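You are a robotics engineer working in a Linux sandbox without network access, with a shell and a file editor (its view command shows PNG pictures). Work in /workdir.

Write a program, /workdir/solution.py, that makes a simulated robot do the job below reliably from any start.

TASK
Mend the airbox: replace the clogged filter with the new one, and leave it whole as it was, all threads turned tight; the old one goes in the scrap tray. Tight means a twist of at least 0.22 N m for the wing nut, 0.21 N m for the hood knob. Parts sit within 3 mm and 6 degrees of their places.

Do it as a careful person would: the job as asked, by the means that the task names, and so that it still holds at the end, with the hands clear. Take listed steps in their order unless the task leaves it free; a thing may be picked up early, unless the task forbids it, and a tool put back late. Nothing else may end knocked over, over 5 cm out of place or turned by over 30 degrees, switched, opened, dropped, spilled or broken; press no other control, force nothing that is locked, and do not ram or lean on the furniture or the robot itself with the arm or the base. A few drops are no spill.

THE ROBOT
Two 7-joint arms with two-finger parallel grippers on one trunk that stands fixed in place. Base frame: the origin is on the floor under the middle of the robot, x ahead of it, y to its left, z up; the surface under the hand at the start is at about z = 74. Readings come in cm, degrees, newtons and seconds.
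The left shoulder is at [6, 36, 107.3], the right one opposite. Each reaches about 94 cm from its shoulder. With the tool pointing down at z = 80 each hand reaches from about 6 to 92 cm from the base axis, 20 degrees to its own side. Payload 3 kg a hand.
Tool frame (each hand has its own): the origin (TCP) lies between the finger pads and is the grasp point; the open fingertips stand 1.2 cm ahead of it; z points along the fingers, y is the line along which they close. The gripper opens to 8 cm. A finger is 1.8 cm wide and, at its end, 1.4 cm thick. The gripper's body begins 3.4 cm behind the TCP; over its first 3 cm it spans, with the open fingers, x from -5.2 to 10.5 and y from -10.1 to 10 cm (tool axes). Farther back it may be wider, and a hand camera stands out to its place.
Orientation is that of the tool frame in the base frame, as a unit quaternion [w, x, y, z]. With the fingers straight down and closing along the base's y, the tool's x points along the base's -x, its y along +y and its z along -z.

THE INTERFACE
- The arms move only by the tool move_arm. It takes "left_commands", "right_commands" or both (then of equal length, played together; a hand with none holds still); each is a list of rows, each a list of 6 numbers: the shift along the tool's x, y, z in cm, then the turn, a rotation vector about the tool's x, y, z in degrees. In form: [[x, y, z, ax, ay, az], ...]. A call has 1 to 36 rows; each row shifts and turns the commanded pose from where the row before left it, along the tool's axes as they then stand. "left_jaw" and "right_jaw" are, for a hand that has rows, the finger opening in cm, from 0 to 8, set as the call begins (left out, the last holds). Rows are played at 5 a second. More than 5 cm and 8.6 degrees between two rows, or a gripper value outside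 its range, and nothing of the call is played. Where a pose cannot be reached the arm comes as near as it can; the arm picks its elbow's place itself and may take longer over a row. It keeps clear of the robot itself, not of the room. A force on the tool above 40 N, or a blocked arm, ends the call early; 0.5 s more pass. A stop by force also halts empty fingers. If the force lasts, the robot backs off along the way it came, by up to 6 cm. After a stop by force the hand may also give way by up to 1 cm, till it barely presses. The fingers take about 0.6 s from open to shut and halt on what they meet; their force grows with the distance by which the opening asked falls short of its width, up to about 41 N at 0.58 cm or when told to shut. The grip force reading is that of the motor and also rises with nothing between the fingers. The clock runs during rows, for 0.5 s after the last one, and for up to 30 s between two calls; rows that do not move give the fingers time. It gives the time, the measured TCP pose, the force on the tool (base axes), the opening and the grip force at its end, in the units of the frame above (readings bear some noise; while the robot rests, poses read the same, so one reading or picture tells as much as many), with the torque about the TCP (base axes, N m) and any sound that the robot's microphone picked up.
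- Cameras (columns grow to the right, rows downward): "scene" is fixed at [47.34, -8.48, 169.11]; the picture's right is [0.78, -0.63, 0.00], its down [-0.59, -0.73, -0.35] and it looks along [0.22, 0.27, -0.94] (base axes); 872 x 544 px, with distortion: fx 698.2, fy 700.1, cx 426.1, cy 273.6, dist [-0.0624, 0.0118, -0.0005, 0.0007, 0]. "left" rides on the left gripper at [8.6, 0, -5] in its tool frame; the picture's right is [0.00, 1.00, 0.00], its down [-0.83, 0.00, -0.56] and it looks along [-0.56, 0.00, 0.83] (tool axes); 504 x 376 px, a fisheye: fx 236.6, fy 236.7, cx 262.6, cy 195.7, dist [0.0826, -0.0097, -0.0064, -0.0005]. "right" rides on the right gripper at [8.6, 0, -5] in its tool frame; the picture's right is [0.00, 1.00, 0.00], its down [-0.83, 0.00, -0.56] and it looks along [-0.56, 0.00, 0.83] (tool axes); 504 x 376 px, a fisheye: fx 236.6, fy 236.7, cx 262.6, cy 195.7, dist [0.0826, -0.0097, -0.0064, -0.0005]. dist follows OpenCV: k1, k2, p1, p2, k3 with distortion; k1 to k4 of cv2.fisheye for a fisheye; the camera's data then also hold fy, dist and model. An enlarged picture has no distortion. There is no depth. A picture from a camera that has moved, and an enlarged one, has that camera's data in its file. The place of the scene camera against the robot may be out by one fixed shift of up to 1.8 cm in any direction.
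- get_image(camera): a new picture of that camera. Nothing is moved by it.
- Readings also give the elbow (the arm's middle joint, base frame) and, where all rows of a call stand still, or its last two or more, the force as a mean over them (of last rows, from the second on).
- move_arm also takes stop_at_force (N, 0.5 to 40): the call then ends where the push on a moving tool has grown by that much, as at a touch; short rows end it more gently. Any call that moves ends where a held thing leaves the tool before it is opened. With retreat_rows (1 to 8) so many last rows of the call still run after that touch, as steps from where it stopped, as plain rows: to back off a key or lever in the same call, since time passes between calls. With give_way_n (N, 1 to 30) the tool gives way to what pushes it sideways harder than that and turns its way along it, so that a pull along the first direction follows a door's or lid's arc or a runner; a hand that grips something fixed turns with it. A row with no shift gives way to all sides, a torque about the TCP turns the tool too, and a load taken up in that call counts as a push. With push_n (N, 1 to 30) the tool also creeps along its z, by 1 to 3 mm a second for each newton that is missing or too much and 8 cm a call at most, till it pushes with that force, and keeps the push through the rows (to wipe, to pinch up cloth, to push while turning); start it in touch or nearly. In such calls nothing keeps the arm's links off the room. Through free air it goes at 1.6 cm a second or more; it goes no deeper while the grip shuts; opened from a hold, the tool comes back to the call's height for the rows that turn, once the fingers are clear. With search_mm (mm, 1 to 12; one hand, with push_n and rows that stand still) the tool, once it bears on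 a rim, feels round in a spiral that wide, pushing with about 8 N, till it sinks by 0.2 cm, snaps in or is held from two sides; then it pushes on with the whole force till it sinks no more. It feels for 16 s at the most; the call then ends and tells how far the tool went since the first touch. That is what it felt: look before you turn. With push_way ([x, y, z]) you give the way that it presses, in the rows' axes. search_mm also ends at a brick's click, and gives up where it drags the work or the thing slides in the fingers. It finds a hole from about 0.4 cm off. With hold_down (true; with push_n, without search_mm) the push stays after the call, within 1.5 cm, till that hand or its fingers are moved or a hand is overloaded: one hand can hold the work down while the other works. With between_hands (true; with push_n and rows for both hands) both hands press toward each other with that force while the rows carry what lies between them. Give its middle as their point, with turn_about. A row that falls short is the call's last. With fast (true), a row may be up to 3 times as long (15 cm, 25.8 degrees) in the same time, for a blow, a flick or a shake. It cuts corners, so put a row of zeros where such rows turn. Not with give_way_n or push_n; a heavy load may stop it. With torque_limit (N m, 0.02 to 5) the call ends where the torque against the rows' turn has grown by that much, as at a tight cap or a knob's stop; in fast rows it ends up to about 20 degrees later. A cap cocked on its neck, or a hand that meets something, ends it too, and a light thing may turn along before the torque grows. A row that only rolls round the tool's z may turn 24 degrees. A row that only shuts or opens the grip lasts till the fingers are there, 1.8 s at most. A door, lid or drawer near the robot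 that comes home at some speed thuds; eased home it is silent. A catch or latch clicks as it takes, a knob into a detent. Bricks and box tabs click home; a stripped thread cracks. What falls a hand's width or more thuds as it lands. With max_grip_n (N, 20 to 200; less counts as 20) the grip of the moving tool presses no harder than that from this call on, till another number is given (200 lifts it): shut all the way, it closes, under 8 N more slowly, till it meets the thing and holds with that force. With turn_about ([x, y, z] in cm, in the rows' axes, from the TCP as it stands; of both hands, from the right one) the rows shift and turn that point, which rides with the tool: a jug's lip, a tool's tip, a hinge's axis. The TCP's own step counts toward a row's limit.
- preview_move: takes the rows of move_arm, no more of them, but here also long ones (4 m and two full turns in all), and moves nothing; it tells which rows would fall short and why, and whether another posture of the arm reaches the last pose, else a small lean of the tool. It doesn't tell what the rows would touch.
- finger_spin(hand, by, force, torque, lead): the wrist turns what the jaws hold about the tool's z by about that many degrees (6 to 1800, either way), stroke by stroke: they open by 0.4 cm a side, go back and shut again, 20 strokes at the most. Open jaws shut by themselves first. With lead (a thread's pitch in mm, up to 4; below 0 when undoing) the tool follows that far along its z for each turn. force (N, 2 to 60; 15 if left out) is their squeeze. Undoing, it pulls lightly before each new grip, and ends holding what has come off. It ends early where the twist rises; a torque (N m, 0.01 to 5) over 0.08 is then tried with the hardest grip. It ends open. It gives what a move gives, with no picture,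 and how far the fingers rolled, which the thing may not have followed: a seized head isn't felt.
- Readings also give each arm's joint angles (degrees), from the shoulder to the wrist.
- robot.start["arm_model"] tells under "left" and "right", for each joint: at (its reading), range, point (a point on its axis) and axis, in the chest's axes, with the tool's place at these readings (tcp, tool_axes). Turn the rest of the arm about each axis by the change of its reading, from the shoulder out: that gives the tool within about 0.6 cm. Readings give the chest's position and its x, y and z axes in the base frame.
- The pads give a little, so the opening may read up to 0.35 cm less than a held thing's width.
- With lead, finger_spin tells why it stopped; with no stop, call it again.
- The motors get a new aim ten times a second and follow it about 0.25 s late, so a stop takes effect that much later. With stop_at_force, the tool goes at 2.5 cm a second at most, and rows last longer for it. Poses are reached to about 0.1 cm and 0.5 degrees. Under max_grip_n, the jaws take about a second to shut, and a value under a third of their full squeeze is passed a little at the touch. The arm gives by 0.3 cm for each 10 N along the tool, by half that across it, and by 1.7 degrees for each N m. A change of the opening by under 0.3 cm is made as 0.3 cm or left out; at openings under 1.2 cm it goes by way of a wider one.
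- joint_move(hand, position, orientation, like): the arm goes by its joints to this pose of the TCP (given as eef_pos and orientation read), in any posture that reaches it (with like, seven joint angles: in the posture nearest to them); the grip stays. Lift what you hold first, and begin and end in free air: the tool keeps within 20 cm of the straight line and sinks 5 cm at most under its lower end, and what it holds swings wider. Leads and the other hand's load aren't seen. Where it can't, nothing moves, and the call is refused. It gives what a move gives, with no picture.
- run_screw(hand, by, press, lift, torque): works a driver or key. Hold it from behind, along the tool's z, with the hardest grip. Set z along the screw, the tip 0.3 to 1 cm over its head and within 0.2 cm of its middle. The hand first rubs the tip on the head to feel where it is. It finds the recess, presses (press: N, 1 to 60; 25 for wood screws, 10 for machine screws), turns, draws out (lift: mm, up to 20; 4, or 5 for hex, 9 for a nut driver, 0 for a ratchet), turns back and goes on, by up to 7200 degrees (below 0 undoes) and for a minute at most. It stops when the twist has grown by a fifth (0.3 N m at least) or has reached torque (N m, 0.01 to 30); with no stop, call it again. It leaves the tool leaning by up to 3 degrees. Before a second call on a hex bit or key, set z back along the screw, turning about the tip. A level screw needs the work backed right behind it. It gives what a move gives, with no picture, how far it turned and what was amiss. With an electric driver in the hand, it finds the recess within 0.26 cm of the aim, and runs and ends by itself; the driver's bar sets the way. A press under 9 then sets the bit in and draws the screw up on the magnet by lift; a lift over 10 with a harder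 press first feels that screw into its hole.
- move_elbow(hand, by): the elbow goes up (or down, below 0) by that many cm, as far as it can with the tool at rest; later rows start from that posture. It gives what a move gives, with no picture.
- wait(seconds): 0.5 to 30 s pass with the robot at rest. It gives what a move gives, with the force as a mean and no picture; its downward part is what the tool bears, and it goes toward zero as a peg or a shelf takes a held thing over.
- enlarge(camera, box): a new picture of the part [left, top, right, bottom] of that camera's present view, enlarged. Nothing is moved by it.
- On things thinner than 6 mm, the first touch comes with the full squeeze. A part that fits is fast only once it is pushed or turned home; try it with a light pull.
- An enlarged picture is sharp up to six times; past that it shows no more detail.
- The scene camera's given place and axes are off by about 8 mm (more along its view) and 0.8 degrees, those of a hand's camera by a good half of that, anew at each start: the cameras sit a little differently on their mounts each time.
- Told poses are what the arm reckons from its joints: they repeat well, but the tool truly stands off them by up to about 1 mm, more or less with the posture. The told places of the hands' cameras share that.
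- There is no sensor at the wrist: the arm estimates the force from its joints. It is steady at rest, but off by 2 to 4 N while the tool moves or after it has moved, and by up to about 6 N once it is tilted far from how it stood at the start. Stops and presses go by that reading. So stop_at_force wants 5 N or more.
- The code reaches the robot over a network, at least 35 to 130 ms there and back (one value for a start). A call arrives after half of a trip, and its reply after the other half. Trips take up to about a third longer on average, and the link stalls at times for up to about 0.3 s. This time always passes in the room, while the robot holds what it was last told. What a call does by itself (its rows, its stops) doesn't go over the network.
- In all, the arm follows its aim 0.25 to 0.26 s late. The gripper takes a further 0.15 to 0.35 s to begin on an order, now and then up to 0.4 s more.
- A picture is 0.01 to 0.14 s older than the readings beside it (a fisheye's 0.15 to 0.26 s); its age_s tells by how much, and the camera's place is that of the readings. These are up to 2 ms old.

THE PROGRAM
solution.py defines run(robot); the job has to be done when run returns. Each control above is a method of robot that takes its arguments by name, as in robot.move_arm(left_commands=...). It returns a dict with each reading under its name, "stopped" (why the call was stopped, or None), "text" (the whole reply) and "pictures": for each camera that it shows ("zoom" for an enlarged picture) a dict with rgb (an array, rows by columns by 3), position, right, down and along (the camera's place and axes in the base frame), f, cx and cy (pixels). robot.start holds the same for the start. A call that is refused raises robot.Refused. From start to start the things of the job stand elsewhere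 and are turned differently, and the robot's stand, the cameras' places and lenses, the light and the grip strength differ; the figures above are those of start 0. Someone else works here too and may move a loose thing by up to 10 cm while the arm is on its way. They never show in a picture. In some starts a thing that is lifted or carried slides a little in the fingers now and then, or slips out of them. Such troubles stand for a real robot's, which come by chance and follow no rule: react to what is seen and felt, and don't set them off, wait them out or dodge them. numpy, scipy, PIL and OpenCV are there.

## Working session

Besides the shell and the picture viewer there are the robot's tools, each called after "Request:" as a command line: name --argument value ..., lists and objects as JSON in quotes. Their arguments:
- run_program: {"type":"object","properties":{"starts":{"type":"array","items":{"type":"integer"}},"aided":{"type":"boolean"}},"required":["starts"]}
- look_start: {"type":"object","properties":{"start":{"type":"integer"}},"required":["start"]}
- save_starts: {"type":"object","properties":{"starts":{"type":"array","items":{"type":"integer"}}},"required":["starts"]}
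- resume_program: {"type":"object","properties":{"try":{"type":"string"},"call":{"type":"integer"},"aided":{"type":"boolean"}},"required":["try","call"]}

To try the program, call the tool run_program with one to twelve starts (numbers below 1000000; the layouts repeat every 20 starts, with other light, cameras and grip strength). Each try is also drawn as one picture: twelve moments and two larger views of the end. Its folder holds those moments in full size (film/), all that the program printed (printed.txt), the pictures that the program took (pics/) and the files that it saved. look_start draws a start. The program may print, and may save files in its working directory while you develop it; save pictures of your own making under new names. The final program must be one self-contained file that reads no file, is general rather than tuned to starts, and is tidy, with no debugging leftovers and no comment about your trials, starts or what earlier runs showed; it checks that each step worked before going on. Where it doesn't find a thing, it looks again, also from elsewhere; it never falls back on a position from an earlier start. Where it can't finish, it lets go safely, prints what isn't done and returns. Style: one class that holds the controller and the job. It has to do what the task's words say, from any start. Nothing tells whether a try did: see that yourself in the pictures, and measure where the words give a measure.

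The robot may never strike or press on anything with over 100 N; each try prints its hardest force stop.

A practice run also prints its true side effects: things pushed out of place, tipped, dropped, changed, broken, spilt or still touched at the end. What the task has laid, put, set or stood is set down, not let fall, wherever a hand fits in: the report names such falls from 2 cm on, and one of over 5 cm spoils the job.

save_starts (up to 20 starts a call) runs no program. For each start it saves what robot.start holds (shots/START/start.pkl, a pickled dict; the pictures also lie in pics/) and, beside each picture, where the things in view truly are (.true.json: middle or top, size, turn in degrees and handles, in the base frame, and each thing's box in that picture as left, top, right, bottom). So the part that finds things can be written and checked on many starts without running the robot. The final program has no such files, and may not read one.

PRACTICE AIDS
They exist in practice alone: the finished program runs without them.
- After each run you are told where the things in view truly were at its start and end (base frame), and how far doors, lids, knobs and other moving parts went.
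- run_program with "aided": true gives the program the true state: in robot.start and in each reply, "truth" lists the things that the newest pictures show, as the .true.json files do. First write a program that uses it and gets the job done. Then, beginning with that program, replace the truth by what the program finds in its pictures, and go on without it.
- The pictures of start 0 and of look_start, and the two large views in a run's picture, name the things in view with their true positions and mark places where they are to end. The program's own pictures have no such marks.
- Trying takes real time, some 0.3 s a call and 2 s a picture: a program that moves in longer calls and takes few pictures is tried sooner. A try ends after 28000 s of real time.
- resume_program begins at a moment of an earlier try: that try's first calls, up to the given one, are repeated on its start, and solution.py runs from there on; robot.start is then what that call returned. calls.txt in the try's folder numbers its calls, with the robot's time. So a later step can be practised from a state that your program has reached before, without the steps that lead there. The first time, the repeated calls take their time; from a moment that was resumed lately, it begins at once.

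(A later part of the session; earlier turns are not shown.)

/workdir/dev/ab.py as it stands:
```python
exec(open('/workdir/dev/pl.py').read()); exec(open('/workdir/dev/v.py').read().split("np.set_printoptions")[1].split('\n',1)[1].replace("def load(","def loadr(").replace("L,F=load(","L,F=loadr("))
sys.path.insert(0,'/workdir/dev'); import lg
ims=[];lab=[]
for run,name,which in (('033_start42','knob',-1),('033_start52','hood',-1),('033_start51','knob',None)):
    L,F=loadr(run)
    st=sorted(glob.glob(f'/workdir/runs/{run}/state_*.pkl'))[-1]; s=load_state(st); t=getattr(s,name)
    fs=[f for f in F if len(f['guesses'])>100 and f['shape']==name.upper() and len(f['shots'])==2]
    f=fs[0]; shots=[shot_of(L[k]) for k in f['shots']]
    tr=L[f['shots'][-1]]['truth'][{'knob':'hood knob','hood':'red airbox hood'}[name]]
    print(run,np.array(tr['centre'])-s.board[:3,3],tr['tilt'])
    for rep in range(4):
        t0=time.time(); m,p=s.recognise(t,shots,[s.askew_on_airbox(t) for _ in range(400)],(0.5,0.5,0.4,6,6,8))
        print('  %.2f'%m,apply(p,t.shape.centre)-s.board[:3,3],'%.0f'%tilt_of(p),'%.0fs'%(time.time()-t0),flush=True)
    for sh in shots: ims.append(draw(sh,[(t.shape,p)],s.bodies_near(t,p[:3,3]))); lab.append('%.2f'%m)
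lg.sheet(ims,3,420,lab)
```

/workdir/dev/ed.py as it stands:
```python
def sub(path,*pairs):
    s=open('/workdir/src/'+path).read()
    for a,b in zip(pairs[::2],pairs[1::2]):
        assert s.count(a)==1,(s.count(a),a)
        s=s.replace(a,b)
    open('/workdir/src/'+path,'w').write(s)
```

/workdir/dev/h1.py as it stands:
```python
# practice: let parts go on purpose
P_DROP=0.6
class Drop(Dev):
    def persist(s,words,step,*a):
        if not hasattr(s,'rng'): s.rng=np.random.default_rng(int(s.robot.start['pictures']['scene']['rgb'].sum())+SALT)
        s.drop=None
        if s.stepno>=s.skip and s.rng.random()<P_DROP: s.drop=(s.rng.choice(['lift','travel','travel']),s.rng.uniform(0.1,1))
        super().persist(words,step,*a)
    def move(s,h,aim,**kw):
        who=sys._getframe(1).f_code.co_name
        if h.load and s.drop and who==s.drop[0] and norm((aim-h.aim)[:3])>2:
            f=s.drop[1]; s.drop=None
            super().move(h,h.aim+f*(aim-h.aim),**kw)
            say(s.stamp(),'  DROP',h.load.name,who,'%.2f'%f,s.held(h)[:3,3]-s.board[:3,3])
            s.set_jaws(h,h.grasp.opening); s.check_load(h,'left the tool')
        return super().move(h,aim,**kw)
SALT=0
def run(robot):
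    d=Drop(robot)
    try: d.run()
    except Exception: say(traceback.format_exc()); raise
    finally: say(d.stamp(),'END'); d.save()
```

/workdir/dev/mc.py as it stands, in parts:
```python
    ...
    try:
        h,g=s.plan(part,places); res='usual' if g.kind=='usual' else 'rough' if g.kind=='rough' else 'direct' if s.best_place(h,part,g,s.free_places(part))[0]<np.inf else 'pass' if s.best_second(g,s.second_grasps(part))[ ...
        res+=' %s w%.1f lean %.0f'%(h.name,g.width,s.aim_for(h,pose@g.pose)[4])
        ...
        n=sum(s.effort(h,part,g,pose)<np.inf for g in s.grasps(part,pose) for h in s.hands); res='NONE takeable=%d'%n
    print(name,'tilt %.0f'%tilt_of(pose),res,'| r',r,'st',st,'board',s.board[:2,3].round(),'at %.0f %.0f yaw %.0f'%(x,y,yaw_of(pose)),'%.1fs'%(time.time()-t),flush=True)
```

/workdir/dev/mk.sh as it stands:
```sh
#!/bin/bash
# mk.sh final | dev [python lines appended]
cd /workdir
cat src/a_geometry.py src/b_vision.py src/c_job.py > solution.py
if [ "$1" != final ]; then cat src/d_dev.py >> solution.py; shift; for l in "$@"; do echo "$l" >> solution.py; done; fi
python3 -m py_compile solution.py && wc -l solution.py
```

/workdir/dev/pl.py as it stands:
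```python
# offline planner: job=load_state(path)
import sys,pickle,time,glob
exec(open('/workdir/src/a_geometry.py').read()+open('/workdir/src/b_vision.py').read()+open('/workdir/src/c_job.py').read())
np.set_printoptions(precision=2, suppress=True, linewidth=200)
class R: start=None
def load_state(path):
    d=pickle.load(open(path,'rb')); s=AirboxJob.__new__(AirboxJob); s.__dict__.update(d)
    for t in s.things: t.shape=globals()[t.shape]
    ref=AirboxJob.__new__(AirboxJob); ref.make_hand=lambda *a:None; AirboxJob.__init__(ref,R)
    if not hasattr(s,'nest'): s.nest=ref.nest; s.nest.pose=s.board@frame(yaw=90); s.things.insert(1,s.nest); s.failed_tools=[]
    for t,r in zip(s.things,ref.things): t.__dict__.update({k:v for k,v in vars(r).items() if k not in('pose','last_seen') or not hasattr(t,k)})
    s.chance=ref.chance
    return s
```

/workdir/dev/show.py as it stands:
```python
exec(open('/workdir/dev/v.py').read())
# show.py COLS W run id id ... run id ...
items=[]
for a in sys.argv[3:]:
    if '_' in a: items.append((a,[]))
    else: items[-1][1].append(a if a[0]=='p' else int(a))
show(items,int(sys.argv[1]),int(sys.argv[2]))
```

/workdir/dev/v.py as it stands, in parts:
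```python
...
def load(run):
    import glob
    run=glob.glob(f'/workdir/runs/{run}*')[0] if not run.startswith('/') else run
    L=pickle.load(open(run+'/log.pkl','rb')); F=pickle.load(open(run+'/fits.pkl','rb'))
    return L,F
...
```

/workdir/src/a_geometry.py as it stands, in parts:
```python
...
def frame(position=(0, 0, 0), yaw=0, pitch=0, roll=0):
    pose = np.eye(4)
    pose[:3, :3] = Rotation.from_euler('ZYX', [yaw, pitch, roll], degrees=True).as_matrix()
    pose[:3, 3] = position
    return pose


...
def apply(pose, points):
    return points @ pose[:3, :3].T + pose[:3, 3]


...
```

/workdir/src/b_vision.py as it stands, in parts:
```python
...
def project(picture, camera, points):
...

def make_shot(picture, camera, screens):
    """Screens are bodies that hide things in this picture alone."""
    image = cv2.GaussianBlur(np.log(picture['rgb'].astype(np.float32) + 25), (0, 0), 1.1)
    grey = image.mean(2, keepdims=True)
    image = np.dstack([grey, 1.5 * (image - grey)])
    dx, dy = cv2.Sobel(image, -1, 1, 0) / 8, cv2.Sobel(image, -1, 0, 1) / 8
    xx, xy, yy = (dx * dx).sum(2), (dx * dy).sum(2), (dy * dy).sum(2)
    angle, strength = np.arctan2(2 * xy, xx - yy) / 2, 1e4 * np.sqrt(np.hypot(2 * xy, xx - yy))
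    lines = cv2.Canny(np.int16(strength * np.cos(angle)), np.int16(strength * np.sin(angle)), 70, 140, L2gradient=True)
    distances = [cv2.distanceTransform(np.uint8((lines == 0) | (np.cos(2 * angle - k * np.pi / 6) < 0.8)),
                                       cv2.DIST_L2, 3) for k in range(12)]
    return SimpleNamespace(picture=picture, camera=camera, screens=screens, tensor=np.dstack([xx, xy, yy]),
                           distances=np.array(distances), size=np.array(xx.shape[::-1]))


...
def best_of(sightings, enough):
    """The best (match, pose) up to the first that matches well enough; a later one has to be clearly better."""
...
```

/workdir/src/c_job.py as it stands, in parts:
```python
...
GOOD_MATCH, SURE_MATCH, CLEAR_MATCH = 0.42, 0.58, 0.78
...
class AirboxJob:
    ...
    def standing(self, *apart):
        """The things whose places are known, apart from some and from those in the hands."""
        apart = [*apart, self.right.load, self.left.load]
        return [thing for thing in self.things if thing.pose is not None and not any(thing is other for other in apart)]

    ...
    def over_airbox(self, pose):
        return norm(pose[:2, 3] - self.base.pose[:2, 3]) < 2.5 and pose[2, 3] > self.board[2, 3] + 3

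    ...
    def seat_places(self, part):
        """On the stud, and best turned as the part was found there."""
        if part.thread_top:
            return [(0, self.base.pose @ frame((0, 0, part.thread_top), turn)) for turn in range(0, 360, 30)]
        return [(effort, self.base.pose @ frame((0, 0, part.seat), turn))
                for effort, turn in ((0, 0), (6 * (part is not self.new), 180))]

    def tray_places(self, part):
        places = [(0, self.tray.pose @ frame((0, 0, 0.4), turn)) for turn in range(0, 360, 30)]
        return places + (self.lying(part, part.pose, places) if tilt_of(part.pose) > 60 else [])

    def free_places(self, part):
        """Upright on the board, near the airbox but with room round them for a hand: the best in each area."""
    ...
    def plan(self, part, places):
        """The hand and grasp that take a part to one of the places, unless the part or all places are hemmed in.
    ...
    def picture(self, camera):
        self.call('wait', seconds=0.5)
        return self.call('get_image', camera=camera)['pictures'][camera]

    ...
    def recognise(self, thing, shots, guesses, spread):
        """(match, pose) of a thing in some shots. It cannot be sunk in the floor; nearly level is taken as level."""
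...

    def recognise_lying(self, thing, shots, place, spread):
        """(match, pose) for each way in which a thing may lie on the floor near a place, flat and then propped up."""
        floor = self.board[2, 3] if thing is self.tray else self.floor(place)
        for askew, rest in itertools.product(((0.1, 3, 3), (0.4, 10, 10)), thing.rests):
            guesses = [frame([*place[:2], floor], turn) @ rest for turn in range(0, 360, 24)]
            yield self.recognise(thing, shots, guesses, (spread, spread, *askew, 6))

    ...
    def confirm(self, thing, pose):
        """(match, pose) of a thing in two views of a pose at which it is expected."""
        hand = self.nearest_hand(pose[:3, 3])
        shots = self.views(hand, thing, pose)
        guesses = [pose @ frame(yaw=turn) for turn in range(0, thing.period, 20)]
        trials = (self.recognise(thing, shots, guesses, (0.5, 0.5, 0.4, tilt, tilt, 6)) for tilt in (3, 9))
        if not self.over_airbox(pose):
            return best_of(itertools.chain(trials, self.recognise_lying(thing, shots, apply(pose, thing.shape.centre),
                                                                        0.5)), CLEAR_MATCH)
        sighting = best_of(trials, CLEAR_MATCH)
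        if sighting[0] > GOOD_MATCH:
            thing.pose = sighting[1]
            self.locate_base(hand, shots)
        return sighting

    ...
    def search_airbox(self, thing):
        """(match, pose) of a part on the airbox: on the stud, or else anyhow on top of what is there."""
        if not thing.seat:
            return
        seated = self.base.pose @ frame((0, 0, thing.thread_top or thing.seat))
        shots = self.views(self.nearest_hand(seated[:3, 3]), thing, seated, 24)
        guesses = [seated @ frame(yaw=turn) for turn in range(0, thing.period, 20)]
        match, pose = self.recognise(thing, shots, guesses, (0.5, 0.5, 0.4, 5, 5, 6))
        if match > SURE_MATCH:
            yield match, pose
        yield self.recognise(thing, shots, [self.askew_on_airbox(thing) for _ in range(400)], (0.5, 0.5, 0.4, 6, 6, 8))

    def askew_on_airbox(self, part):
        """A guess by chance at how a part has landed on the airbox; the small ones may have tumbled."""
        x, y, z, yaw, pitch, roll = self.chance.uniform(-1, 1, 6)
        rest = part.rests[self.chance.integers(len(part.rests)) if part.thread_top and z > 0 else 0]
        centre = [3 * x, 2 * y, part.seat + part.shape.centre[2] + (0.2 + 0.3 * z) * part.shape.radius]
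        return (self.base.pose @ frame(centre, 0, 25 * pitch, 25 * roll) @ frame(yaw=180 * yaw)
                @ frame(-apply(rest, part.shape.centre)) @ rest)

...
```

```bash
cd /workdir; cat > /tmp/e3.py <<'E'
exec(open('/workdir/dev/ed.py').read())
sub('c_job.py',
'''    def recognise_lying(self''','''    def recognise_near(self, thing, shots, pose, tilt):
        guesses = [pose @ frame(yaw=turn) for turn in range(0, thing.period, 20)]
        return self.recognise(thing, shots, guesses, (0.5, 0.5, 0.4, tilt, tilt, 6))

    def recognise_lying(self''',
'''        guesses = [pose @ frame(yaw=turn) for turn in range(0, thing.period, 20)]
        trials = (self.recognise(thing, shots, guesses, (0.5, 0.5, 0.4, tilt, tilt, 6)) for tilt in (3, 9))
        if not self.over_airbox(pose):
            return best_of(itertools.chain(trials, self.recognise_lying(thing, shots, apply(pose, thing.shape.centre),
                                                                        0.5)), CLEAR_MATCH)
''','''        trials = (self.recognise_near(thing, shots, pose, tilt) for tilt in (3, 9))
        if not self.over_airbox(pose):
            otherwise = self.recognise_lying(thing, shots, apply(pose, thing.shape.centre), 0.5)
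            return best_of(itertools.chain(trials, otherwise), CLEAR_MATCH)
''',
'''        guesses = [seated @ frame(yaw=turn) for turn in range(0, thing.period, 20)]
        match, pose = self.recognise(thing, shots, guesses, (0.5, 0.5, 0.4, 5, 5, 6))
        if match > SURE_MATCH:
            yield match, pose
        yield self.recognise(thing, shots, [self.askew_on_airbox(thing) for _ in range(400)], (0.5, 0.5, 0.4, 6, 6, 8))
''','''        yield self.recognise_near(thing, shots, seated, 5)
        for _ in range(2):
            guesses = [self.askew_on_airbox(thing) for _ in range(300)]
            _, pose = self.recognise(thing, shots, guesses, (0.5, 0.5, 0.4, 6, 6, 8))
            yield self.recognise_near(thing, shots, pose, 8)
''',
"return norm(pose[:2, 3] - self.base.pose[:2, 3]) < 2.5 and pose[2, 3] > self.board[2, 3] + 3","return norm(pose[:2, 3] - self.base.pose[:2, 3]) < 4.5 and pose[2, 3] > self.board[2, 3] + 3")
s=open('/workdir/dev/ab.py').read().replace("for _ in range(400)],(0.5,0.5,0.4,6,6,8))","for _ in range(300)],(0.5,0.5,0.4,6,6,8)); print('  %.2f'%m,end=''); m,p=s.recognise_near(t,shots,p,8)")
open('/workdir/dev/ab.py','w').write(s)
s=open('/workdir/dev/mc.py').read()
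s=s.replace("h,g=s.plan(part,places);","h,g=s.plan(part,places) or (_ for _ in ()).throw(InterruptedError());")
s=s.replace("    print(name,'tilt","""        helps=[]
        for o in s.standing(part):
            if o.seat and not s.over_airbox(o.pose):
                q,o.pose=o.pose,None
                if s.plan(part,s.free_places(part) if st<7 else s.tray_places(part) if st==7 else s.seat_places(part)): helps.append(o.name)
                o.pose=q
        res+=str(helps)
    print(name,'tilt""")
open('/workdir/dev/mc.py','w').write(s)
E
python3 /tmp/e3.py; (python3 dev/ab.py > /tmp/ab.txt 2>&1 &) ; timeout 560 python3 dev/mc.py 1 knob,nut,plate,old,new,hood 8 2>&1 | cut -c1-150; cat /tmp/ab.txt
```

```text
knob tilt 0 usual right w2.9 lean -0 | r 27 st 13 board [50. -5.] at 7 -20 yaw -19 0.7s
knob tilt 44 direct left w3.2 lean 40 | r 25 st 3 board [ 60. -10.] at -7 18 yaw 148 2.7s
knob tilt 90 pass right w3.2 lean -30 | r 28 st 13 board [ 70. -10.] at -17 14 yaw -106 3.7s
knob tilt 180 pass right w2.9 lean -0 | r 29 st 3 board [50. -5.] at 2 -11 yaw -17 4.4s
knob tilt 0 usual right w2.9 lean -0 | r 32 st 3 board [70.  5.] at -8 -17 yaw 95 0.9s
knob tilt 44 rough right w3.2 lean -0 | r 22 st 13 board [70. -5.] at -11 -1 yaw -7 3.7s
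knob tilt 90 pass left w3.2 lean 50 | r 29 st 13 board [50. -5.] at -14 26 yaw -114 1.5s
knob tilt 180 pass right w3.2 lean -10 | r 25 st 3 board [ 60. -10.] at 6 -26 yaw 11 3.0s
nut tilt 0 usual left w3.3 lean -0 | r 32 st 5 board [70.  5.] at -16 8 yaw -53 0.3s
nut tilt 90 pass right w3.3 lean -30 | r 25 st 10 board [ 60. -10.] at -11 19 yaw -94 1.3s
nut tilt 132 pass right w3.3 lean -0 | r 29 st 10 board [50. -5.] at 2 -20 yaw 115 0.4s
nut tilt 180 pass right w1.4 lean -0 | r 22 st 10 board [70. -5.] at 2 -17 yaw 109 0.4s
nut tilt 0 usual left w3.3 lean -0 | r 27 st 5 board [50. -5.] at -16 20 yaw -50 0.2s
nut tilt 90 rough right w3.7 lean -0 | r 32 st 10 board [70.  5.] at -6 -13 yaw 85 3.8s
nut tilt 132 pass right w3.3 lean -0 | r 32 st 10 board [70.  5.] at -12 8 yaw 110 0.3s
nut tilt 180 pass right w1.4 lean 20 | r 32 st 10 board [70.  5.] at -7 5 yaw -171 0.4s
plate tilt 0 usual right w1.9 lean 25 | r 27 st 9 board [50. -5.] at -1 -14 yaw -84 0.2s
plate tilt 90 rough right w4.6 lean 10 | r 32 st 6 board [70.  5.] at 4 -24 yaw -63 17.5s
plate tilt 180 pass right w4.2 lean 20 | r 27 st 6 board [50. -5.] at -8 -10 yaw 68 1.6s
plate tilt 0 usual right w1.9 lean -0 | r 29 st 6 board [50. -5.] at -8 -28 yaw 94 0.6s
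plate tilt 90 rough right w6.1 lean -0 | r 28 st 6 board [ 70. -10.] at -15 7 yaw 137 12.3s
plate tilt 180 pass right w4.2 lean 20 | r 22 st 9 board [70. -5.] at -4 -17 yaw 179 0.7s
plate tilt 0 direct right w4.0 lean -10 | r 22 st 6 board [70. -5.] at -11 -24 yaw 93 1.6s
plate tilt 90 rough right w5.8 lean -0 | r 32 st 9 board [70.  5.] at 0 -21 yaw 136 3.3s
old tilt 0 direct left w4.3 lean 10 | r 22 st 7 board [70. -5.] at -6 -7 yaw 40 1.2s
old tilt 90 relay left w4.6 lean -0 | r 27 st 7 board [50. -5.] at -13 -12 yaw 113 1.1s
old tilt 180 NONE takeable=0[] | r 29 st 7 board [50. -5.] at 6 11 yaw 0 7.8s
old tilt 0 usual right w4.3 lean -0 | r 25 st 7 board [ 60. -10.] at -16 -1 yaw 77 0.7s
old tilt 90 relay right w4.6 lean -0 | r 25 st 7 board [ 60. -10.] at 4 -21 yaw -95 1.1s
old tilt 180 NONE takeable=0['hood'] | r 22 st 7 board [70. -5.] at -2 11 yaw 8 5.7s
old tilt 0 direct right w4.3 lean 20 | r 28 st 7 board [ 70. -10.] at -5 -27 yaw 178 1.0s
old tilt 90 NONE takeable=0['hood'] | r 25 st 7 board [ 60. -10.] at -6 -16 yaw -34 6.8s
new tilt 0 usual left w4.3 lean -25 | r 27 st 8 board [50. -5.] at -10 28 yaw 94 0.3s
new tilt 90 pass right w4.6 lean 50 | r 22 st 8 board [70. -5.] at -17 -3 yaw 134 2.0s
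new tilt 180 NONE takeable=0['hood'] | r 32 st 8 board [70.  5.] at -16 26 yaw 15 5.8s
new tilt 0 usual left w4.3 lean -0 | r 27 st 8 board [50. -5.] at 1 -13 yaw 48 0.8s
new tilt 90 pass right w4.6 lean 50 | r 22 st 8 board [70. -5.] at -13 -17 yaw -167 1.7s
new tilt 180 pass left w4.3 lean -0 | r 22 st 8 board [70. -5.] at 3 10 yaw 124 1.3s
new tilt 0 usual right w4.3 lean -25 | r 27 st 8 board [50. -5.] at -16 6 yaw 93 0.8s
new tilt 90 pass left w4.6 lean 50 | r 32 st 8 board [70.  5.] at -17 -4 yaw -113 2.6s
hood tilt 0 usual right w5.8 lean -0 | r 25 st 4 board [ 60. -10.] at -8 -27 yaw 30 0.5s
hood tilt 91 pass right w0.6 lean 40 | r 25 st 4 board [ 60. -10.] at -10 -27 yaw -62 1.0s
hood tilt 180 pass left w0.6 lean -0 | r 29 st 4 board [50. -5.] at -16 26 yaw 91 1.9s
hood tilt 0 usual left w5.8 lean -0 | r 29 st 4 board [50. -5.] at -15 -6 yaw 122 1.0s
hood tilt 91 pass right w0.6 lean 40 | r 27 st 12 board [50. -5.] at -7 -23 yaw -27 0.4s
hood tilt 180 pass right w5.8 lean -0 | r 22 st 12 board [70. -5.] at -15 -22 yaw -12 1.5s
hood tilt 0 usual right w5.8 lean -0 | r 32 st 4 board [70.  5.] at -17 -24 yaw -13 1.0s
hood tilt 91 NONE takeable=0[] | r 27 st 12 board [50. -5.] at 7 -8 yaw -89 1.1s
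033_start42 [-2.51 -0.08 12.93] 0
  0.15  0.15 [-1.45  0.57 12.84] 19 24s
  0.54  0.57 [-2.37 -0.14 13.31] 180 24s
  0.17  0.16 [-1.14  0.74 13.01] 17 25s
  0.20  0.16 [-1.31 -0.13 12.66] 8 24s
```

```bash
cd /workdir; pkill -f ab.py; cat > /tmp/e4.py <<'E'
exec(open('/workdir/dev/ed.py').read())
sub('b_vision.py','''def make_shot(''','''def best_coloured(shots, thing, poses, count):
    """Those of many poses at which the shots show most of a thing's colour."""
    inner = 0.85 * thing.shape.points[::len(thing.shape.points) // 40] + 0.15 * thing.shape.centre
    points, merit = np.array([apply(pose, inner) for pose in poses]), 0
    for shot in shots:
        columns, rows = np.clip(project(shot.picture, shot.camera, points).astype(int), 0, shot.size - 1).T
        merit += (np.log(shot.picture['rgb'][rows, columns] + 20.0) @ thing.colour).mean(0)
    return [poses[index] for index in np.argsort(-merit)[:count]]


def make_shot(''')
sub('c_job.py',"guesses = [self.askew_on_airbox(thing) for _ in range(300)]","guesses = best_coloured(shots, thing, [self.askew_on_airbox(thing) for _ in range(5000)], 150)")
s=open('/workdir/dev/ab.py').read().replace("[s.askew_on_airbox(t) for _ in range(300)]","best_coloured(shots,t,[s.askew_on_airbox(t) for _ in range(5000)],150)")
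open('/workdir/dev/ab.py','w').write(s)
E
python3 /tmp/e4.py; python3 dev/ab.py
```

```text
033_start42 [-2.51 -0.08 12.93] 0
  0.19  0.16 [-1.79  0.68 13.3 ] 24 14s
  0.87  0.88 [-2.37 -0.14 13.02] 0 14s
  0.88  0.88 [-2.37 -0.14 13.02] 0 13s
  0.91  0.89 [-2.37 -0.14 13.01] 0 13s
033_start52 [-0.68  2.45 10.09] 35
  0.84  0.83 [-0.74  2.8  10.6 ] 35 30s
  0.80  0.84 [-0.74  2.8  10.6 ] 35 27s
  0.84  0.83 [-0.74  2.8  10.6 ] 35 23s
  0.84  0.83 [-0.74  2.8  10.6 ] 35 24s
033_start51 [-1.42 -0.21 13.14] 15
  0.29  0.15 [-1.01  0.33 13.26] 32 11s
  0.83  0.82 [-1.4  -0.29 13.24] 15 12s
  0.83  0.82 [-1.4  -0.29 13.23] 15 10s
  0.84  0.82 [-1.4  -0.29 13.24] 15 11s
```

```bash
cd /workdir; sed -e 's/for rep in range(4)/for rep in range(2)/' -e 's/^    for sh in shots: ims/    t.pose=p; o=s.plan(t,s.seat_places(t)); print("  plan",o and (o[0].name,o[1].kind,s.aim_for(o[0],p@o[1].pose)),s.on_stud(t),s.over_airbox(p))\n    for sh in shots: ims/' dev/ab.py > dev/ab2.py; python3 dev/ab2.py; dev/mk.sh dev "$(cat dev/h1.py)"
```

```text
033_start42 [-2.51 -0.08 12.93] 0
  0.19  0.16 [-1.79  0.68 13.3 ] 24 9s
  0.87  0.88 [-2.37 -0.14 13.02] 0 11s
  plan ('right', 'usual', array([ 67.75,  -5.16,  89.  , -29.62,   0.  ,  -0.  ])) False True
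033_start52 [-0.68  2.45 10.09] 35
  0.84  0.83 [-0.74  2.8  10.6 ] 35 25s
  0.80  0.84 [-0.74  2.8  10.6 ] 35 23s
  plan ('left', 'usual', array([ 69.02,   8.57,  87.19, -90.36, -33.6 ,   9.45])) False True
033_start51 [-1.42 -0.21 13.14] 15
  0.29  0.15 [-1.01  0.33 13.26] 32 10s
  0.83  0.82 [-1.4  -0.29 13.24] 15 9s
  plan ('right', 'usual', array([ 63.59,  -5.32,  89.19,  59.62, -10.93,  -9.93])) False True
1623 solution.py
```

Request:
run_program --starts '[41,43,45,48,49,52]' --aided true

```text
start 41: the program ran to its end; ended at 2359 s after 1018 calls; force stops 0; side effects: air pan tipped; air pan was pushed out of place; air old is still touched; picture: runs/035_start41/film.png
truly, at the start (base frame, cm): new filter middle [55.6, -30.3, 77.7], turned -164.0 degrees; red airbox hood middle [50.0, -10.0, 83.5], turned -90.0 degrees; hood knob middle [50.0, -10.0, 88.4], turned -90.0 degrees; scrap tray top [52.5, 11.5, 75.8], turned -90.0 degrees; scrap tray middle [52.5, 11.5, 76.8], turned -90.0 degrees; airbox base middle [50.0, -10.0, 81.9], turned -90.0 degrees; airbox leaflet middle [73.0, -11.4, 87.3], turned -89.0 degrees
truly, at the end (base frame, cm): new filter middle [55.6, -30.3, 77.7], turned -164.0 degrees; filter retaining plate middle [44.3, -0.1, 76.2], turned -46.0 degrees; red airbox hood middle [40.7, -30.6, 79.3], turned -164.0 degrees; wing nut middle [38.4, 0.0, 76.1], turned -88.0 degrees; hood knob middle [38.6, -10.1, 76.3], turned -8.0 degrees; clogged filter middle [43.7, -47.0, 106.2], turned -179.0 degrees; scrap tray top [52.5, 11.5, 75.8], turned -90.0 degrees; scrap tray middle [52.5, 11.5, 76.8], turned -90.0 degrees
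Trying again to take off the hood: the hood slipped out of the fingers.
Trying again to take off the wing nut: the wing nut slipped out of the fingers.
Trying again to take off the wing nut: the wing nut slipped out of the fingers.
Trying again to take off the retaining plate: the retaining plate slipped out of the fingers.
Trying again to take off the retaining plate: the fingers did not close squarely on the retaining plate.
Trying again to take off the retaining plate: the hand touched something on its way in.
Trying again to take off the retaining plate: the hand touched something on its way in.
Trying again to take off the retaining plate: the hand touched something on its way in.
Trying again to take off the retaining plate: the hand touched something on its way down.
Trying again to take off the retaining plate: the hand touched something on its way down.
Trying again to take off the retaining plate: the hand touched something on its way down.
Trying again to take off the retaining plate: the hand touched something on its way down.
Trying again to take off the retaining plate: the hand touched something on its way down.
Trying again to take off the retaining plate: the hand touched something on its way down.
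Trying again to take off the retaining plate: the hand touched something on its way down.
Trying again to take off the retaining plate: the hand touched something on its way down.
Trying again to take off the retaining plate: the hand touched something on its way down.
Trying again to take off the retaining plate: the hand touched something on its way down.
Trying again to take off the retaining plate: the hand touched something on its way down.
Stopped: could not take off the retaining plate. Not done: take off the retaining plate, put the old filter in the tray, fit the new filter, fit the retaining plate, fit the wing nut, tighten the wing nut, fit the hood, fit the hood knob, tighten the hood knob, check that the old filter is still in the tray
The right hand could not withdraw: the hand touched something on its way down.

start 43: the program ran to its end; ended at 1767 s after 902 calls; force stops 0; side effects: none; picture: runs/035_start43/film.png
truly, at the start (base frame, cm): new filter middle [69.5, -8.9, 77.7], turned -30.0 degrees; red airbox hood middle [70.0, 5.0, 83.5], turned -90.0 degrees; hood knob middle [70.0, 5.0, 88.4], turned -90.0 degrees; scrap tray top [72.5, 26.5, 75.8], turned -90.0 degrees; scrap tray middle [72.5, 26.5, 76.8], turned -90.0 degrees; airbox base middle [70.0, 5.0, 81.9], turned -90.0 degrees; airbox board middle [65.5, 5.0, 75.2], turned -90.0 degrees
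truly, at the end (base frame, cm): red airbox hood middle [69.9, 5.1, 83.5], turned -90.0 degrees; hood knob middle [70.0, 5.0, 88.4], turned 81.0 degrees; clogged filter middle [72.5, 26.6, 78.1], turned -90.0 degrees; scrap tray top [72.5, 26.5, 75.8], turned -90.0 degrees
Trying again to take off the hood knob: the hood knob slipped out of the fingers.
Trying again to take off the hood: the hood slipped out of the fingers.
Trying again to take off the wing nut: the wing nut slipped out of the fingers.
Trying again to fit the new filter: the new filter slipped out of the fingers.
Trying again to fit the retaining plate: the retaining plate slipped out of the fingers.
Trying again to fit the wing nut: the wing nut slipped out of the fingers.
Trying again to fit the hood: the hood slipped out of the fingers.
Trying again to fit the hood knob: the hood knob slipped out of the fingers.
Done: the airbox has its new filter and is closed tight; the old filter is in the tray.

start 45: the program ran to its end; ended at 1608 s after 719 calls; force stops 0; side effects: none; picture: runs/035_start45/film.png
truly, at the start (base frame, cm): new filter middle [65.3, -22.0, 77.7], turned -179.0 degrees; red airbox hood middle [60.0, -10.0, 83.5], turned -90.0 degrees; hood knob middle [60.0, -10.0, 88.4], turned -90.0 degrees; scrap tray top [62.5, 11.5, 75.8], turned -90.0 degrees; scrap tray middle [62.5, 11.5, 76.8], turned -90.0 degrees; airbox base middle [60.0, -10.0, 81.9], turned -90.0 degrees; airbox board middle [55.5, -10.0, 75.2], turned -90.0 degrees
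truly, at the end (base frame, cm): new filter middle [60.1, -10.0, 81.9], turned -90.0 degrees; filter retaining plate middle [60.0, -10.0, 84.6], turned -90.0 degrees; red airbox hood middle [48.6, -32.6, 79.3], turned -180.0 degrees; wing nut middle [55.9, -9.6, 76.2], turned 97.0 degrees; hood knob middle [48.5, -10.0, 76.3], turned 54.0 degrees; clogged filter middle [62.4, 11.7, 78.1], turned -179.0 degrees; scrap tray top [62.5, 11.5, 75.8], turned -90.0 degrees
Trying again to take off the hood: the hood slipped out of the fingers.
Trying again to fit the new filter: the new filter slipped out of the fingers.
Trying again to fit the retaining plate: the retaining plate is no longer where it was.
Trying again to fit the retaining plate: the retaining plate slipped out of the fingers.
Trying again to fit the wing nut: the wing nut slipped out of the fingers.
Trying again to fit the wing nut: no hand can take the wing nut as it lies.
Trying again to fit the wing nut: no hand can take the wing nut as it lies.
Trying again to fit the wing nut: no hand can take the wing nut as it lies.
Trying again to fit the wing nut: no hand can take the wing nut as it lies.
Trying again to fit the wing nut: no hand can take the wing nut as it lies.
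Trying again to fit the wing nut: no hand can take the wing nut as it lies.
Trying again to fit the wing nut: no hand can take the wing nut as it lies.
Trying again to fit the wing nut: no hand can take the wing nut as it lies.
Trying again to fit the wing nut: no hand can take the wing nut as it lies.
Trying again to fit the wing nut: no hand can take the wing nut as it lies.
Trying again to fit the wing nut: no hand can take the wing nut as it lies.
Trying again to fit the wing nut: no hand can take the wing nut as it lies.
Trying again to fit the wing nut: no hand can take the wing nut as it lies.
Trying again to fit the wing nut: no hand can take the wing nut as it lies.
Trying again to fit the wing nut: no hand can take the wing nut as it lies.
Stopped: could not fit the wing nut. Not done: fit the wing nut, tighten the wing nut, fit the hood, fit the hood knob, tighten the hood knob, check that the old filter is still in the tray

start 48: the program ran to its end; ended at 1655 s after 879 calls; force stops 0; side effects: none; picture: runs/035_start48/film.png
truly, at the start (base frame, cm): new filter middle [65.8, -28.0, 77.7], turned -125.0 degrees; red airbox hood middle [70.0, -10.0, 83.5], turned -90.0 degrees; hood knob middle [70.0, -10.0, 88.4], turned -90.0 degrees; scrap tray top [72.5, 11.5, 75.8], turned -90.0 degrees; scrap tray middle [72.5, 11.5, 76.8], turned -90.0 degrees; airbox base middle [70.0, -10.0, 81.9], turned -90.0 degrees; airbox board middle [65.5, -10.0, 75.2], turned -90.0 degrees
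truly, at the end (base frame, cm): new filter middle [70.0, -10.1, 81.9], turned -90.0 degrees; filter retaining plate middle [70.0, -9.9, 84.6], turned -89.0 degrees; red airbox hood middle [70.0, -10.1, 83.5], turned -89.0 degrees; wing nut middle [70.0, -10.0, 86.1], turned -75.0 degrees; hood knob middle [70.0, -10.0, 88.4], turned 41.0 degrees; clogged filter middle [72.6, 11.6, 78.1], turned -89.0 degrees; scrap tray top [72.5, 11.5, 75.8], turned -90.0 degrees
Trying again to take off the hood knob: the hood knob slipped out of the fingers.
Trying again to take off the hood: the hood slipped out of the fingers.
Trying again to take off the wing nut: the wing nut slipped out of the fingers.
Trying again to take off the wing nut: the wing nut slipped out of the fingers.
Trying again to put the old filter in the tray: the old filter slipped out of the fingers.
Trying again to fit the retaining plate: the retaining plate slipped out of the fingers.
Done: the airbox has its new filter and is closed tight; the old filter is in the tray.

start 49: the program ran to its end; ended at 1318 s after 609 calls; force stops 0; side effects: none; picture: runs/035_start49/film.png
truly, at the start (base frame, cm): new filter middle [45.7, -24.7, 77.7], turned -33.0 degrees; red airbox hood middle [50.0, -5.0, 83.5], turned -90.0 degrees; hood knob middle [50.0, -5.0, 88.4], turned -90.0 degrees; scrap tray top [52.5, 16.5, 75.8], turned -90.0 degrees; airbox base middle [50.0, -5.0, 81.9], turned -90.0 degrees; airbox leaflet middle [75.6, -3.9, 87.3], turned -85.0 degrees; airbox board middle [45.5, -5.0, 75.2], turned -90.0 degrees; scrap tray middle [52.5, 16.5, 76.8], turned -90.0 degrees
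truly, at the end (base frame, cm): new filter middle [45.7, -24.7, 77.7], turned -33.0 degrees; filter retaining plate middle [57.9, 29.6, 74.8], turned -172.0 degrees; red airbox hood middle [38.4, 5.0, 79.3], turned 0.0 degrees; wing nut middle [38.6, -12.4, 76.1], turned 90.0 degrees; hood knob middle [41.3, -5.0, 76.3], turned -119.0 degrees; clogged filter middle [49.9, -5.0, 81.9], turned -90.0 degrees; scrap tray top [52.5, 16.5, 75.8], turned -90.0 degrees; scrap tray middle [52.5, 16.5, 76.8], turned -90.0 degrees
Trying again to take off the hood knob: the hood knob slipped out of the fingers.
Trying again to take off the hood: the hood slipped out of the fingers.
Trying again to take off the wing nut: the wing nut slipped out of the fingers.
Trying again to take off the wing nut: the wing nut slipped out of the fingers.
Trying again to take off the retaining plate: the retaining plate slipped out of the fingers.
Trying again to take off the retaining plate: the retaining plate slipped out of the fingers.
Trying again to take off the retaining plate: no hand can take the retaining plate as it lies.
Trying again to take off the retaining plate: no hand can take the retaining plate as it lies.
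Trying again to take off the retaining plate: no hand can take the retaining plate as it lies.
Trying again to take off the retaining plate: no hand can take the retaining plate as it lies.
Trying again to take off the retaining plate: no hand can take the retaining plate as it lies.
Trying again to take off the retaining plate: no hand can take the retaining plate as it lies.
Trying again to take off the retaining plate: no hand can take the retaining plate as it lies.
Trying again to take off the retaining plate: no hand can take the retaining plate as it lies.
Trying again to take off the retaining plate: no hand can take the retaining plate as it lies.
Trying again to take off the retaining plate: no hand can take the retaining plate as it lies.
Trying again to take off the retaining plate: no hand can take the retaining plate as it lies.
Trying again to take off the retaining plate: no hand can take the retaining plate as it lies.
Trying again to take off the retaining plate: no hand can take the retaining plate as it lies.
Trying again to take off the retaining plate: no hand can take the retaining plate as it lies.
Stopped: could not take off the retaining plate. Not done: take off the retaining plate, put the old filter in the tray, fit the new filter, fit the retaining plate, fit the wing nut, tighten the wing nut, fit the hood, fit the hood knob, tighten the hood knob, check that the old filter is still in the tray

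start 52: the program ran to its end; ended at 1997 s after 1031 calls; force stops 0; side effects: air old was dropped, not set down; picture: runs/035_start52/film.png
truly, at the start (base frame, cm): new filter middle [66.5, -15.0, 77.7], turned 91.0 degrees; red airbox hood middle [70.0, 5.0, 83.5], turned -90.0 degrees; hood knob middle [70.0, 5.0, 88.4], turned -90.0 degrees; scrap tray top [72.5, 26.5, 75.8], turned -90.0 degrees; scrap tray middle [72.5, 26.5, 76.8], turned -90.0 degrees; airbox base middle [70.0, 5.0, 81.9], turned -90.0 degrees; airbox board middle [65.5, 5.0, 75.2], turned -90.0 degrees
truly, at the end (base frame, cm): red airbox hood middle [69.9, 5.1, 83.5], turned -91.0 degrees; hood knob middle [70.0, 5.0, 88.4], turned 5.0 degrees; clogged filter middle [72.4, 26.5, 78.1], turned -151.0 degrees; scrap tray top [72.5, 26.5, 75.8], turned -90.0 degrees
Trying again to take off the wing nut: the wing nut slipped out of the fingers.
Trying again to take off the wing nut: the wing nut slipped out of the fingers.
Trying again to take off the retaining plate: the retaining plate slipped out of the fingers.
Trying again to put the old filter in the tray: the old filter slipped out of the fingers.
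Trying again to fit the new filter: the new filter slipped out of the fingers.
Trying again to fit the hood: the hood is no longer where it was.
Trying again to fit the hood knob: the hood knob slipped out of the fingers.
Trying again to fit the hood knob: the hood knob slipped out of the fingers.
Trying again to fit the hood knob: no hand can take the hood knob as it lies.
Done: the airbox has its new filter and is closed tight; the old filter is in the tray.
```

```bash
cd /workdir; python3 dev/drops.py 035 | cut -c1-190; grep -v "fit#" runs/035_start41/dev.txt | grep -n "STEP 6" | head -2;  grep -v "fit#" runs/035_start41/dev.txt | sed -n '/STEP 6/,$p' | head -50 | cut -c1-190
```

```text
41 OK ('hood', 't', [-9, -20, 14]) F4(-9,-21,0 m0.91 0/0)
41 slip ('ng nut', 'l', [0, 0, 13]) F4(0,0,11 m0.80 0/0)
41 OK REAL wing nut  F4(0,0,10 m0.80 0/0)
41 END (' plate', 't', [-6, 10, 14]) F149(0,0,8 m0.48 7/0) !fingers did not F143(0,0,8 m0.22 7/0) !hand touched something F146(0,0,8 m0.16 7/0) !hand touched something F146(0,0,8 m0.20 16/0)
43 OK ('d knob', 't', [-7, 0, 14]) F4(-7,0,0 m0.90 0/0)
43 OK ('hood', 't', [-8, 13, 14]) F4(-8,13,0 m0.88 0/0)
43 OK ('ng nut', 't', [-11, -7, 14]) F16(-11,-7,0 m0.51 0/0)
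43 OK ('filter', 'l', [-1, -14, 12]) F4(0,-14,0 m0.85 0/0)
43 OK (' plate', 'l', [-12, -17, 7]) F30(-11,-17,0 m0.67 0/0)
43 OK ('ng nut', 't', [-9, -6, 14]) F4(-9,-6,0 m0.83 0/0)
43 OK ('hood', 't', [-7, 12, 14]) F4(-7,12,0 m0.91 0/0)
43 OK ('d knob', 't', [-9, 0, 14]) F78(-9,0,0 m0.91 0/0)
45 OK ('hood', 'l', [0, 0, 8]) F4(0,0,4 m0.86 0/0)
45 OK ('filter', 't', [2, -4, 14]) F4(3,-17,0 m0.92 0/180)
45 OK (' plate', 't', [-9, 17, 14]) F28(-9,17,0 m0.65 0/0)
45 END ('ng nut', 't', [-2, 2, 14]) F23(-5,0,1 m0.27 84/84) ning ning ning ning !hand can take F10(-5,0,1 m0.24 85/84) ning ning
48 OK ('d knob', 't', [-2, 0, 14]) F4(-1,0,12 m0.81 13/14)
48 OK ('hood', 't', [-11, 19, 14]) F4(-11,19,0 m0.91 0/0)
48 slip ('ng nut', 'l', [0, 0, 12]) F4(0,0,10 m0.78 0/0)
48 OK REAL wing nut  F4(0,0,10 m0.82 0/0)
48 OK ('filter', 't', [0, 3, 14]) F6(-1,0,5 m0.82 0/0)
48 OK (' plate', 'l', [-11, -25, 2]) F10(-11,-25,0 m0.80 0/0)
49 OK ('d knob', 't', [-9, 0, 14]) F28(-9,0,0 m0.84 0/0)
133:[354 667s 682r] STEP 6 take off the retaining plate
143:[374 716s 719r] STEP 6 take off the retaining plate
[354 667s 682r] STEP 6 take off the retaining plate
   base right [ 0.03 -0.05  0.  ] err [ 0.13 -0.08  0.06] yaw 0 tilt 0/0
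    confirm 0.73
   found retaining plate [ 0.06 -0.03  8.43] err [ 0.05 -0.16  0.09] yaw 0 tilt 0/0
   plan left usual w1.90 [ 50.15 -10.16  85.94 -90.61   0.    -0.  ] bend 41 retaining plate 0.6s
   grip left retaining plate [ 50.15 -10.16  85.94 -90.61   0.    -0.  ] e [-0.03 -0.01  0.07] w [1.93] h 8.43
[372 714s 717r]   DROP retaining plate travel 0.49 [-5.76  9.89 14.23]
      TEXT ['heard: thud']
   release retaining plate [ 44.43  -0.32  91.8  -46.    -0.08  -0.08] [-5.79  9.94 14.26] F [-1.0, -0.5, -2.0]
[374 716s 719r]   !! the retaining plate slipped out of the fingers
[374 716s 719r] STEP 6 take off the retaining plate
    confirm 0.29
    confirm 0.24
    confirm 0.18
    confirm 0.22
   base right [ 0.02 -0.04  0.  ] err [ 0.02 -0.08  0.06] yaw 0 tilt 0/0
    confirm 0.53
   base right [ 0.07 -0.05  0.  ] err [ 0.07 -0.08  0.06] yaw 0 tilt 0/0
    confirm 0.48
   found retaining plate [ 0.12 -0.04  8.  ] err [  5.84 -10.02   8.05] yaw -42 tilt 7/0
   plan left usual w1.90 [ 50.01 -10.29  85.49 -87.95   3.13   5.86] bend 39 retaining plate 0.6s
   grip left retaining plate [ 50.01 -10.29  85.49 -87.95   3.13   5.86] e [-0.02 -0.06  0.24] w [0.81, 3.15] h 8.00
[492 1025s 1111r]   !! the fingers did not close squarely on the retaining plate
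[492 1025s 1111r] STEP 6 take off the retaining plate
   base right [ 0.05 -0.07  0.  ] err [ 0.04 -0.2   0.06] yaw 0 tilt 0/0
    confirm 0.52
   base right [ 0.03 -0.04  0.  ] err [ 0.03 -0.18  0.06] yaw 0 tilt 0/0
    confirm 0.53
    confirm 0.38
    confirm 0.18
    confirm 0.26
    confirm 0.28
   found retaining plate [0.25 0.01 7.9 ] err [ 5.97 -9.97  7.96] yaw -42 tilt 7/0
   plan left usual w1.90 [ 50.14 -10.24  85.4  -85.14  27.9    6.69] bend 71 retaining plate 0.5s
      stop: stopped in row 18 (left hand): the force on the tool changed by as much as was asked; the 
[606 1338s 1546r]   !! the hand touched something on its way in
[606 1338s 1546r] STEP 6 take off the retaining plate
   base right [ 0.02 -0.04  0.  ] err [ 0.01 -0.17  0.06] yaw 0 tilt 0/0
    confirm 0.54
   base right [ 0.03 -0.06  0.  ] err [ 0.02 -0.19  0.06] yaw 0 tilt 0/0
    confirm 0.53
   base right [ 0.06 -0.07  0.  ] err [ 0.05 -0.2   0.06] yaw 0 tilt 0/0
    confirm 0.43
   base right [ 0.03 -0.04  0.  ] err [ 0.03 -0.18  0.06] yaw 0 tilt 0/0
    confirm 0.50
    confirm 0.18
    confirm 0.28
    confirm 0.15
   found retaining plate [0.22 0.12 7.95] err [ 5.93 -9.84  8.  ] yaw -42 tilt 7/0
   plan right usual w1.90 [ 50.08 -10.08  85.44  88.97  23.17  -7.23] bend 41 retaining plate 0.6sTraceback (most recent call last):
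  File "/workdir/dev/drops.py", line 17, in <module>
    p=[round(float(x)) for x in re.search(r'\[([^\]]*)\]',l)[1].split()]; e=re.search(r'err \[([^\]]*)\].*tilt (\S+)',l)
                                ~~~~~~~~~~~~~~~~~~~~~~~~~~~~^^^
TypeError: 'NoneType' object is not subscriptable
```

```bash
cd /workdir; sed -n '/^\[374 716s 719r\] STEP/,/^\[492/p' runs/035_start41/dev.txt | grep "fit#\|confirm" | awk '{k=$4$5; if($1=="confirm") print; else if(k!=last){print; last=k}}' | cut -c1-120 | head -40; python3 - <<'E'
import pickle
L=pickle.load(open('/workdir/runs/035_start41/log.pkl','rb'))
print([i for i,e in enumerate(L) if 'likely' in e['tag']][:12])
E
```

```text
      fit#84 recognise PLATE [65] m 0.03 [ 39.45 -22.15  75.47] yaw 120.2 tilt 0.6
      fit#90 recognise PLATE [66] m 0.21 [ 32.76 -39.44  75.47] yaw 171.7 tilt 1.1
      fit#96 recognise PLATE [67] m 0.03 [ 37.73 -27.66  75.47] yaw -171.2 tilt 0.4
      fit#102 recognise PLATE [69] m 0.08 [ 30.97 -20.01  75.45] yaw -169.8 tilt 0.7
      fit#108 recognise PLATE [70] m 0.07 [ 37.09 -27.54  75.48] yaw -120.3 tilt 0.5
      fit#114 recognise PLATE [71] m 0.09 [ 30.38 -15.8   75.46] yaw -144.0 tilt 0.5
      fit#120 recognise PLATE [73] m 0.33 [66.03  6.45 74.09] yaw -92.1 tilt 1.5
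      fit#126 recognise PLATE [74] m 0.19 [ 32.67 -10.6   75.46] yaw -90.7 tilt 0.9
      fit#132 recognise PLATE [75] m 0.22 [33.5  19.17 75.46] yaw 175.1 tilt 2.7
      fit#138 recognise PLATE [76, 77] m 0.24 [ 30.06 -10.31  77.14] yaw 90.3 tilt 91.3
    confirm 0.29
      fit#146 recognise PLATE [79] m 0.33 [64.97  4.38 74.08] yaw 93.2 tilt 0.6
      fit#152 recognise PLATE [80] m 0.22 [ 32.5  -38.57  75.47] yaw 168.3 tilt 0.2
      fit#158 recognise PLATE [81] m 0.20 [ 32.59 -10.43  75.47] yaw -90.3 tilt 0.6
      fit#164 recognise PLATE [82, 83] m 0.25 [66.05  9.98 75.68] yaw -0.5 tilt 90.6
    confirm 0.24
      fit#172 recognise PLATE [85] m 0.28 [64.88  7.3  74.07] yaw -95.2 tilt 0.5
      fit#178 recognise PLATE [86] m 0.20 [ 36.6  -39.8   75.47] yaw 178.2 tilt 0.8
      fit#184 recognise PLATE [87] m 0.09 [ 43.08 -37.95  75.47] yaw 95.8 tilt 0.7
      fit#190 recognise PLATE [88, 89] m 0.17 [ 39.23 -41.28  76.72] yaw 16.1 tilt 90.8
    confirm 0.18
      fit#198 recognise PLATE [91] m 0.22 [ 32.58 -10.05  75.45] yaw 90.3 tilt 0.5
      fit#204 recognise PLATE [92] m 0.28 [65.01  7.13 74.08] yaw 93.9 tilt 1.0
      fit#210 recognise PLATE [93] m 0.36 [62.11 -1.76 74.05] yaw -92.3 tilt 1.2
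      fit#216 recognise PLATE [94, 95] m 0.26 [31.02 -9.81 76.66] yaw 89.8 tilt 68.2
    confirm 0.22
      fit#224 recognise PLATE [96, 97] m 0.61 [ 50.02 -10.29  83.78] yaw 90.0 tilt 6.7
      fit#225 recognise PLATE [98, 99] m 0.53 [ 50.22 -10.17  83.46] yaw 92.1 tilt 6.6
    confirm 0.53
      fit#228 recognise PLATE [96, 97] m 0.50 [ 50.18 -10.29  84.56] yaw 91.2 tilt 28.1
      fit#232 recognise PLATE [100, 101] m 0.42 [ 49.58 -10.31  83.42] yaw -85.6 tilt 20.2
    confirm 0.48
      fit#235 pick PLATE [102] m 0.50 [ 50.24 -10.09  83.46] yaw 90.3 tilt 6.7
[12, 18, 36, 64, 68, 72, 78, 84, 90, 111, 115, 119]
```

```bash
cd /workdir; python3 dev/show.py 3 420 035_start41 p64 p68 p72 p78 p84 p90
```

```text
(no output)
```

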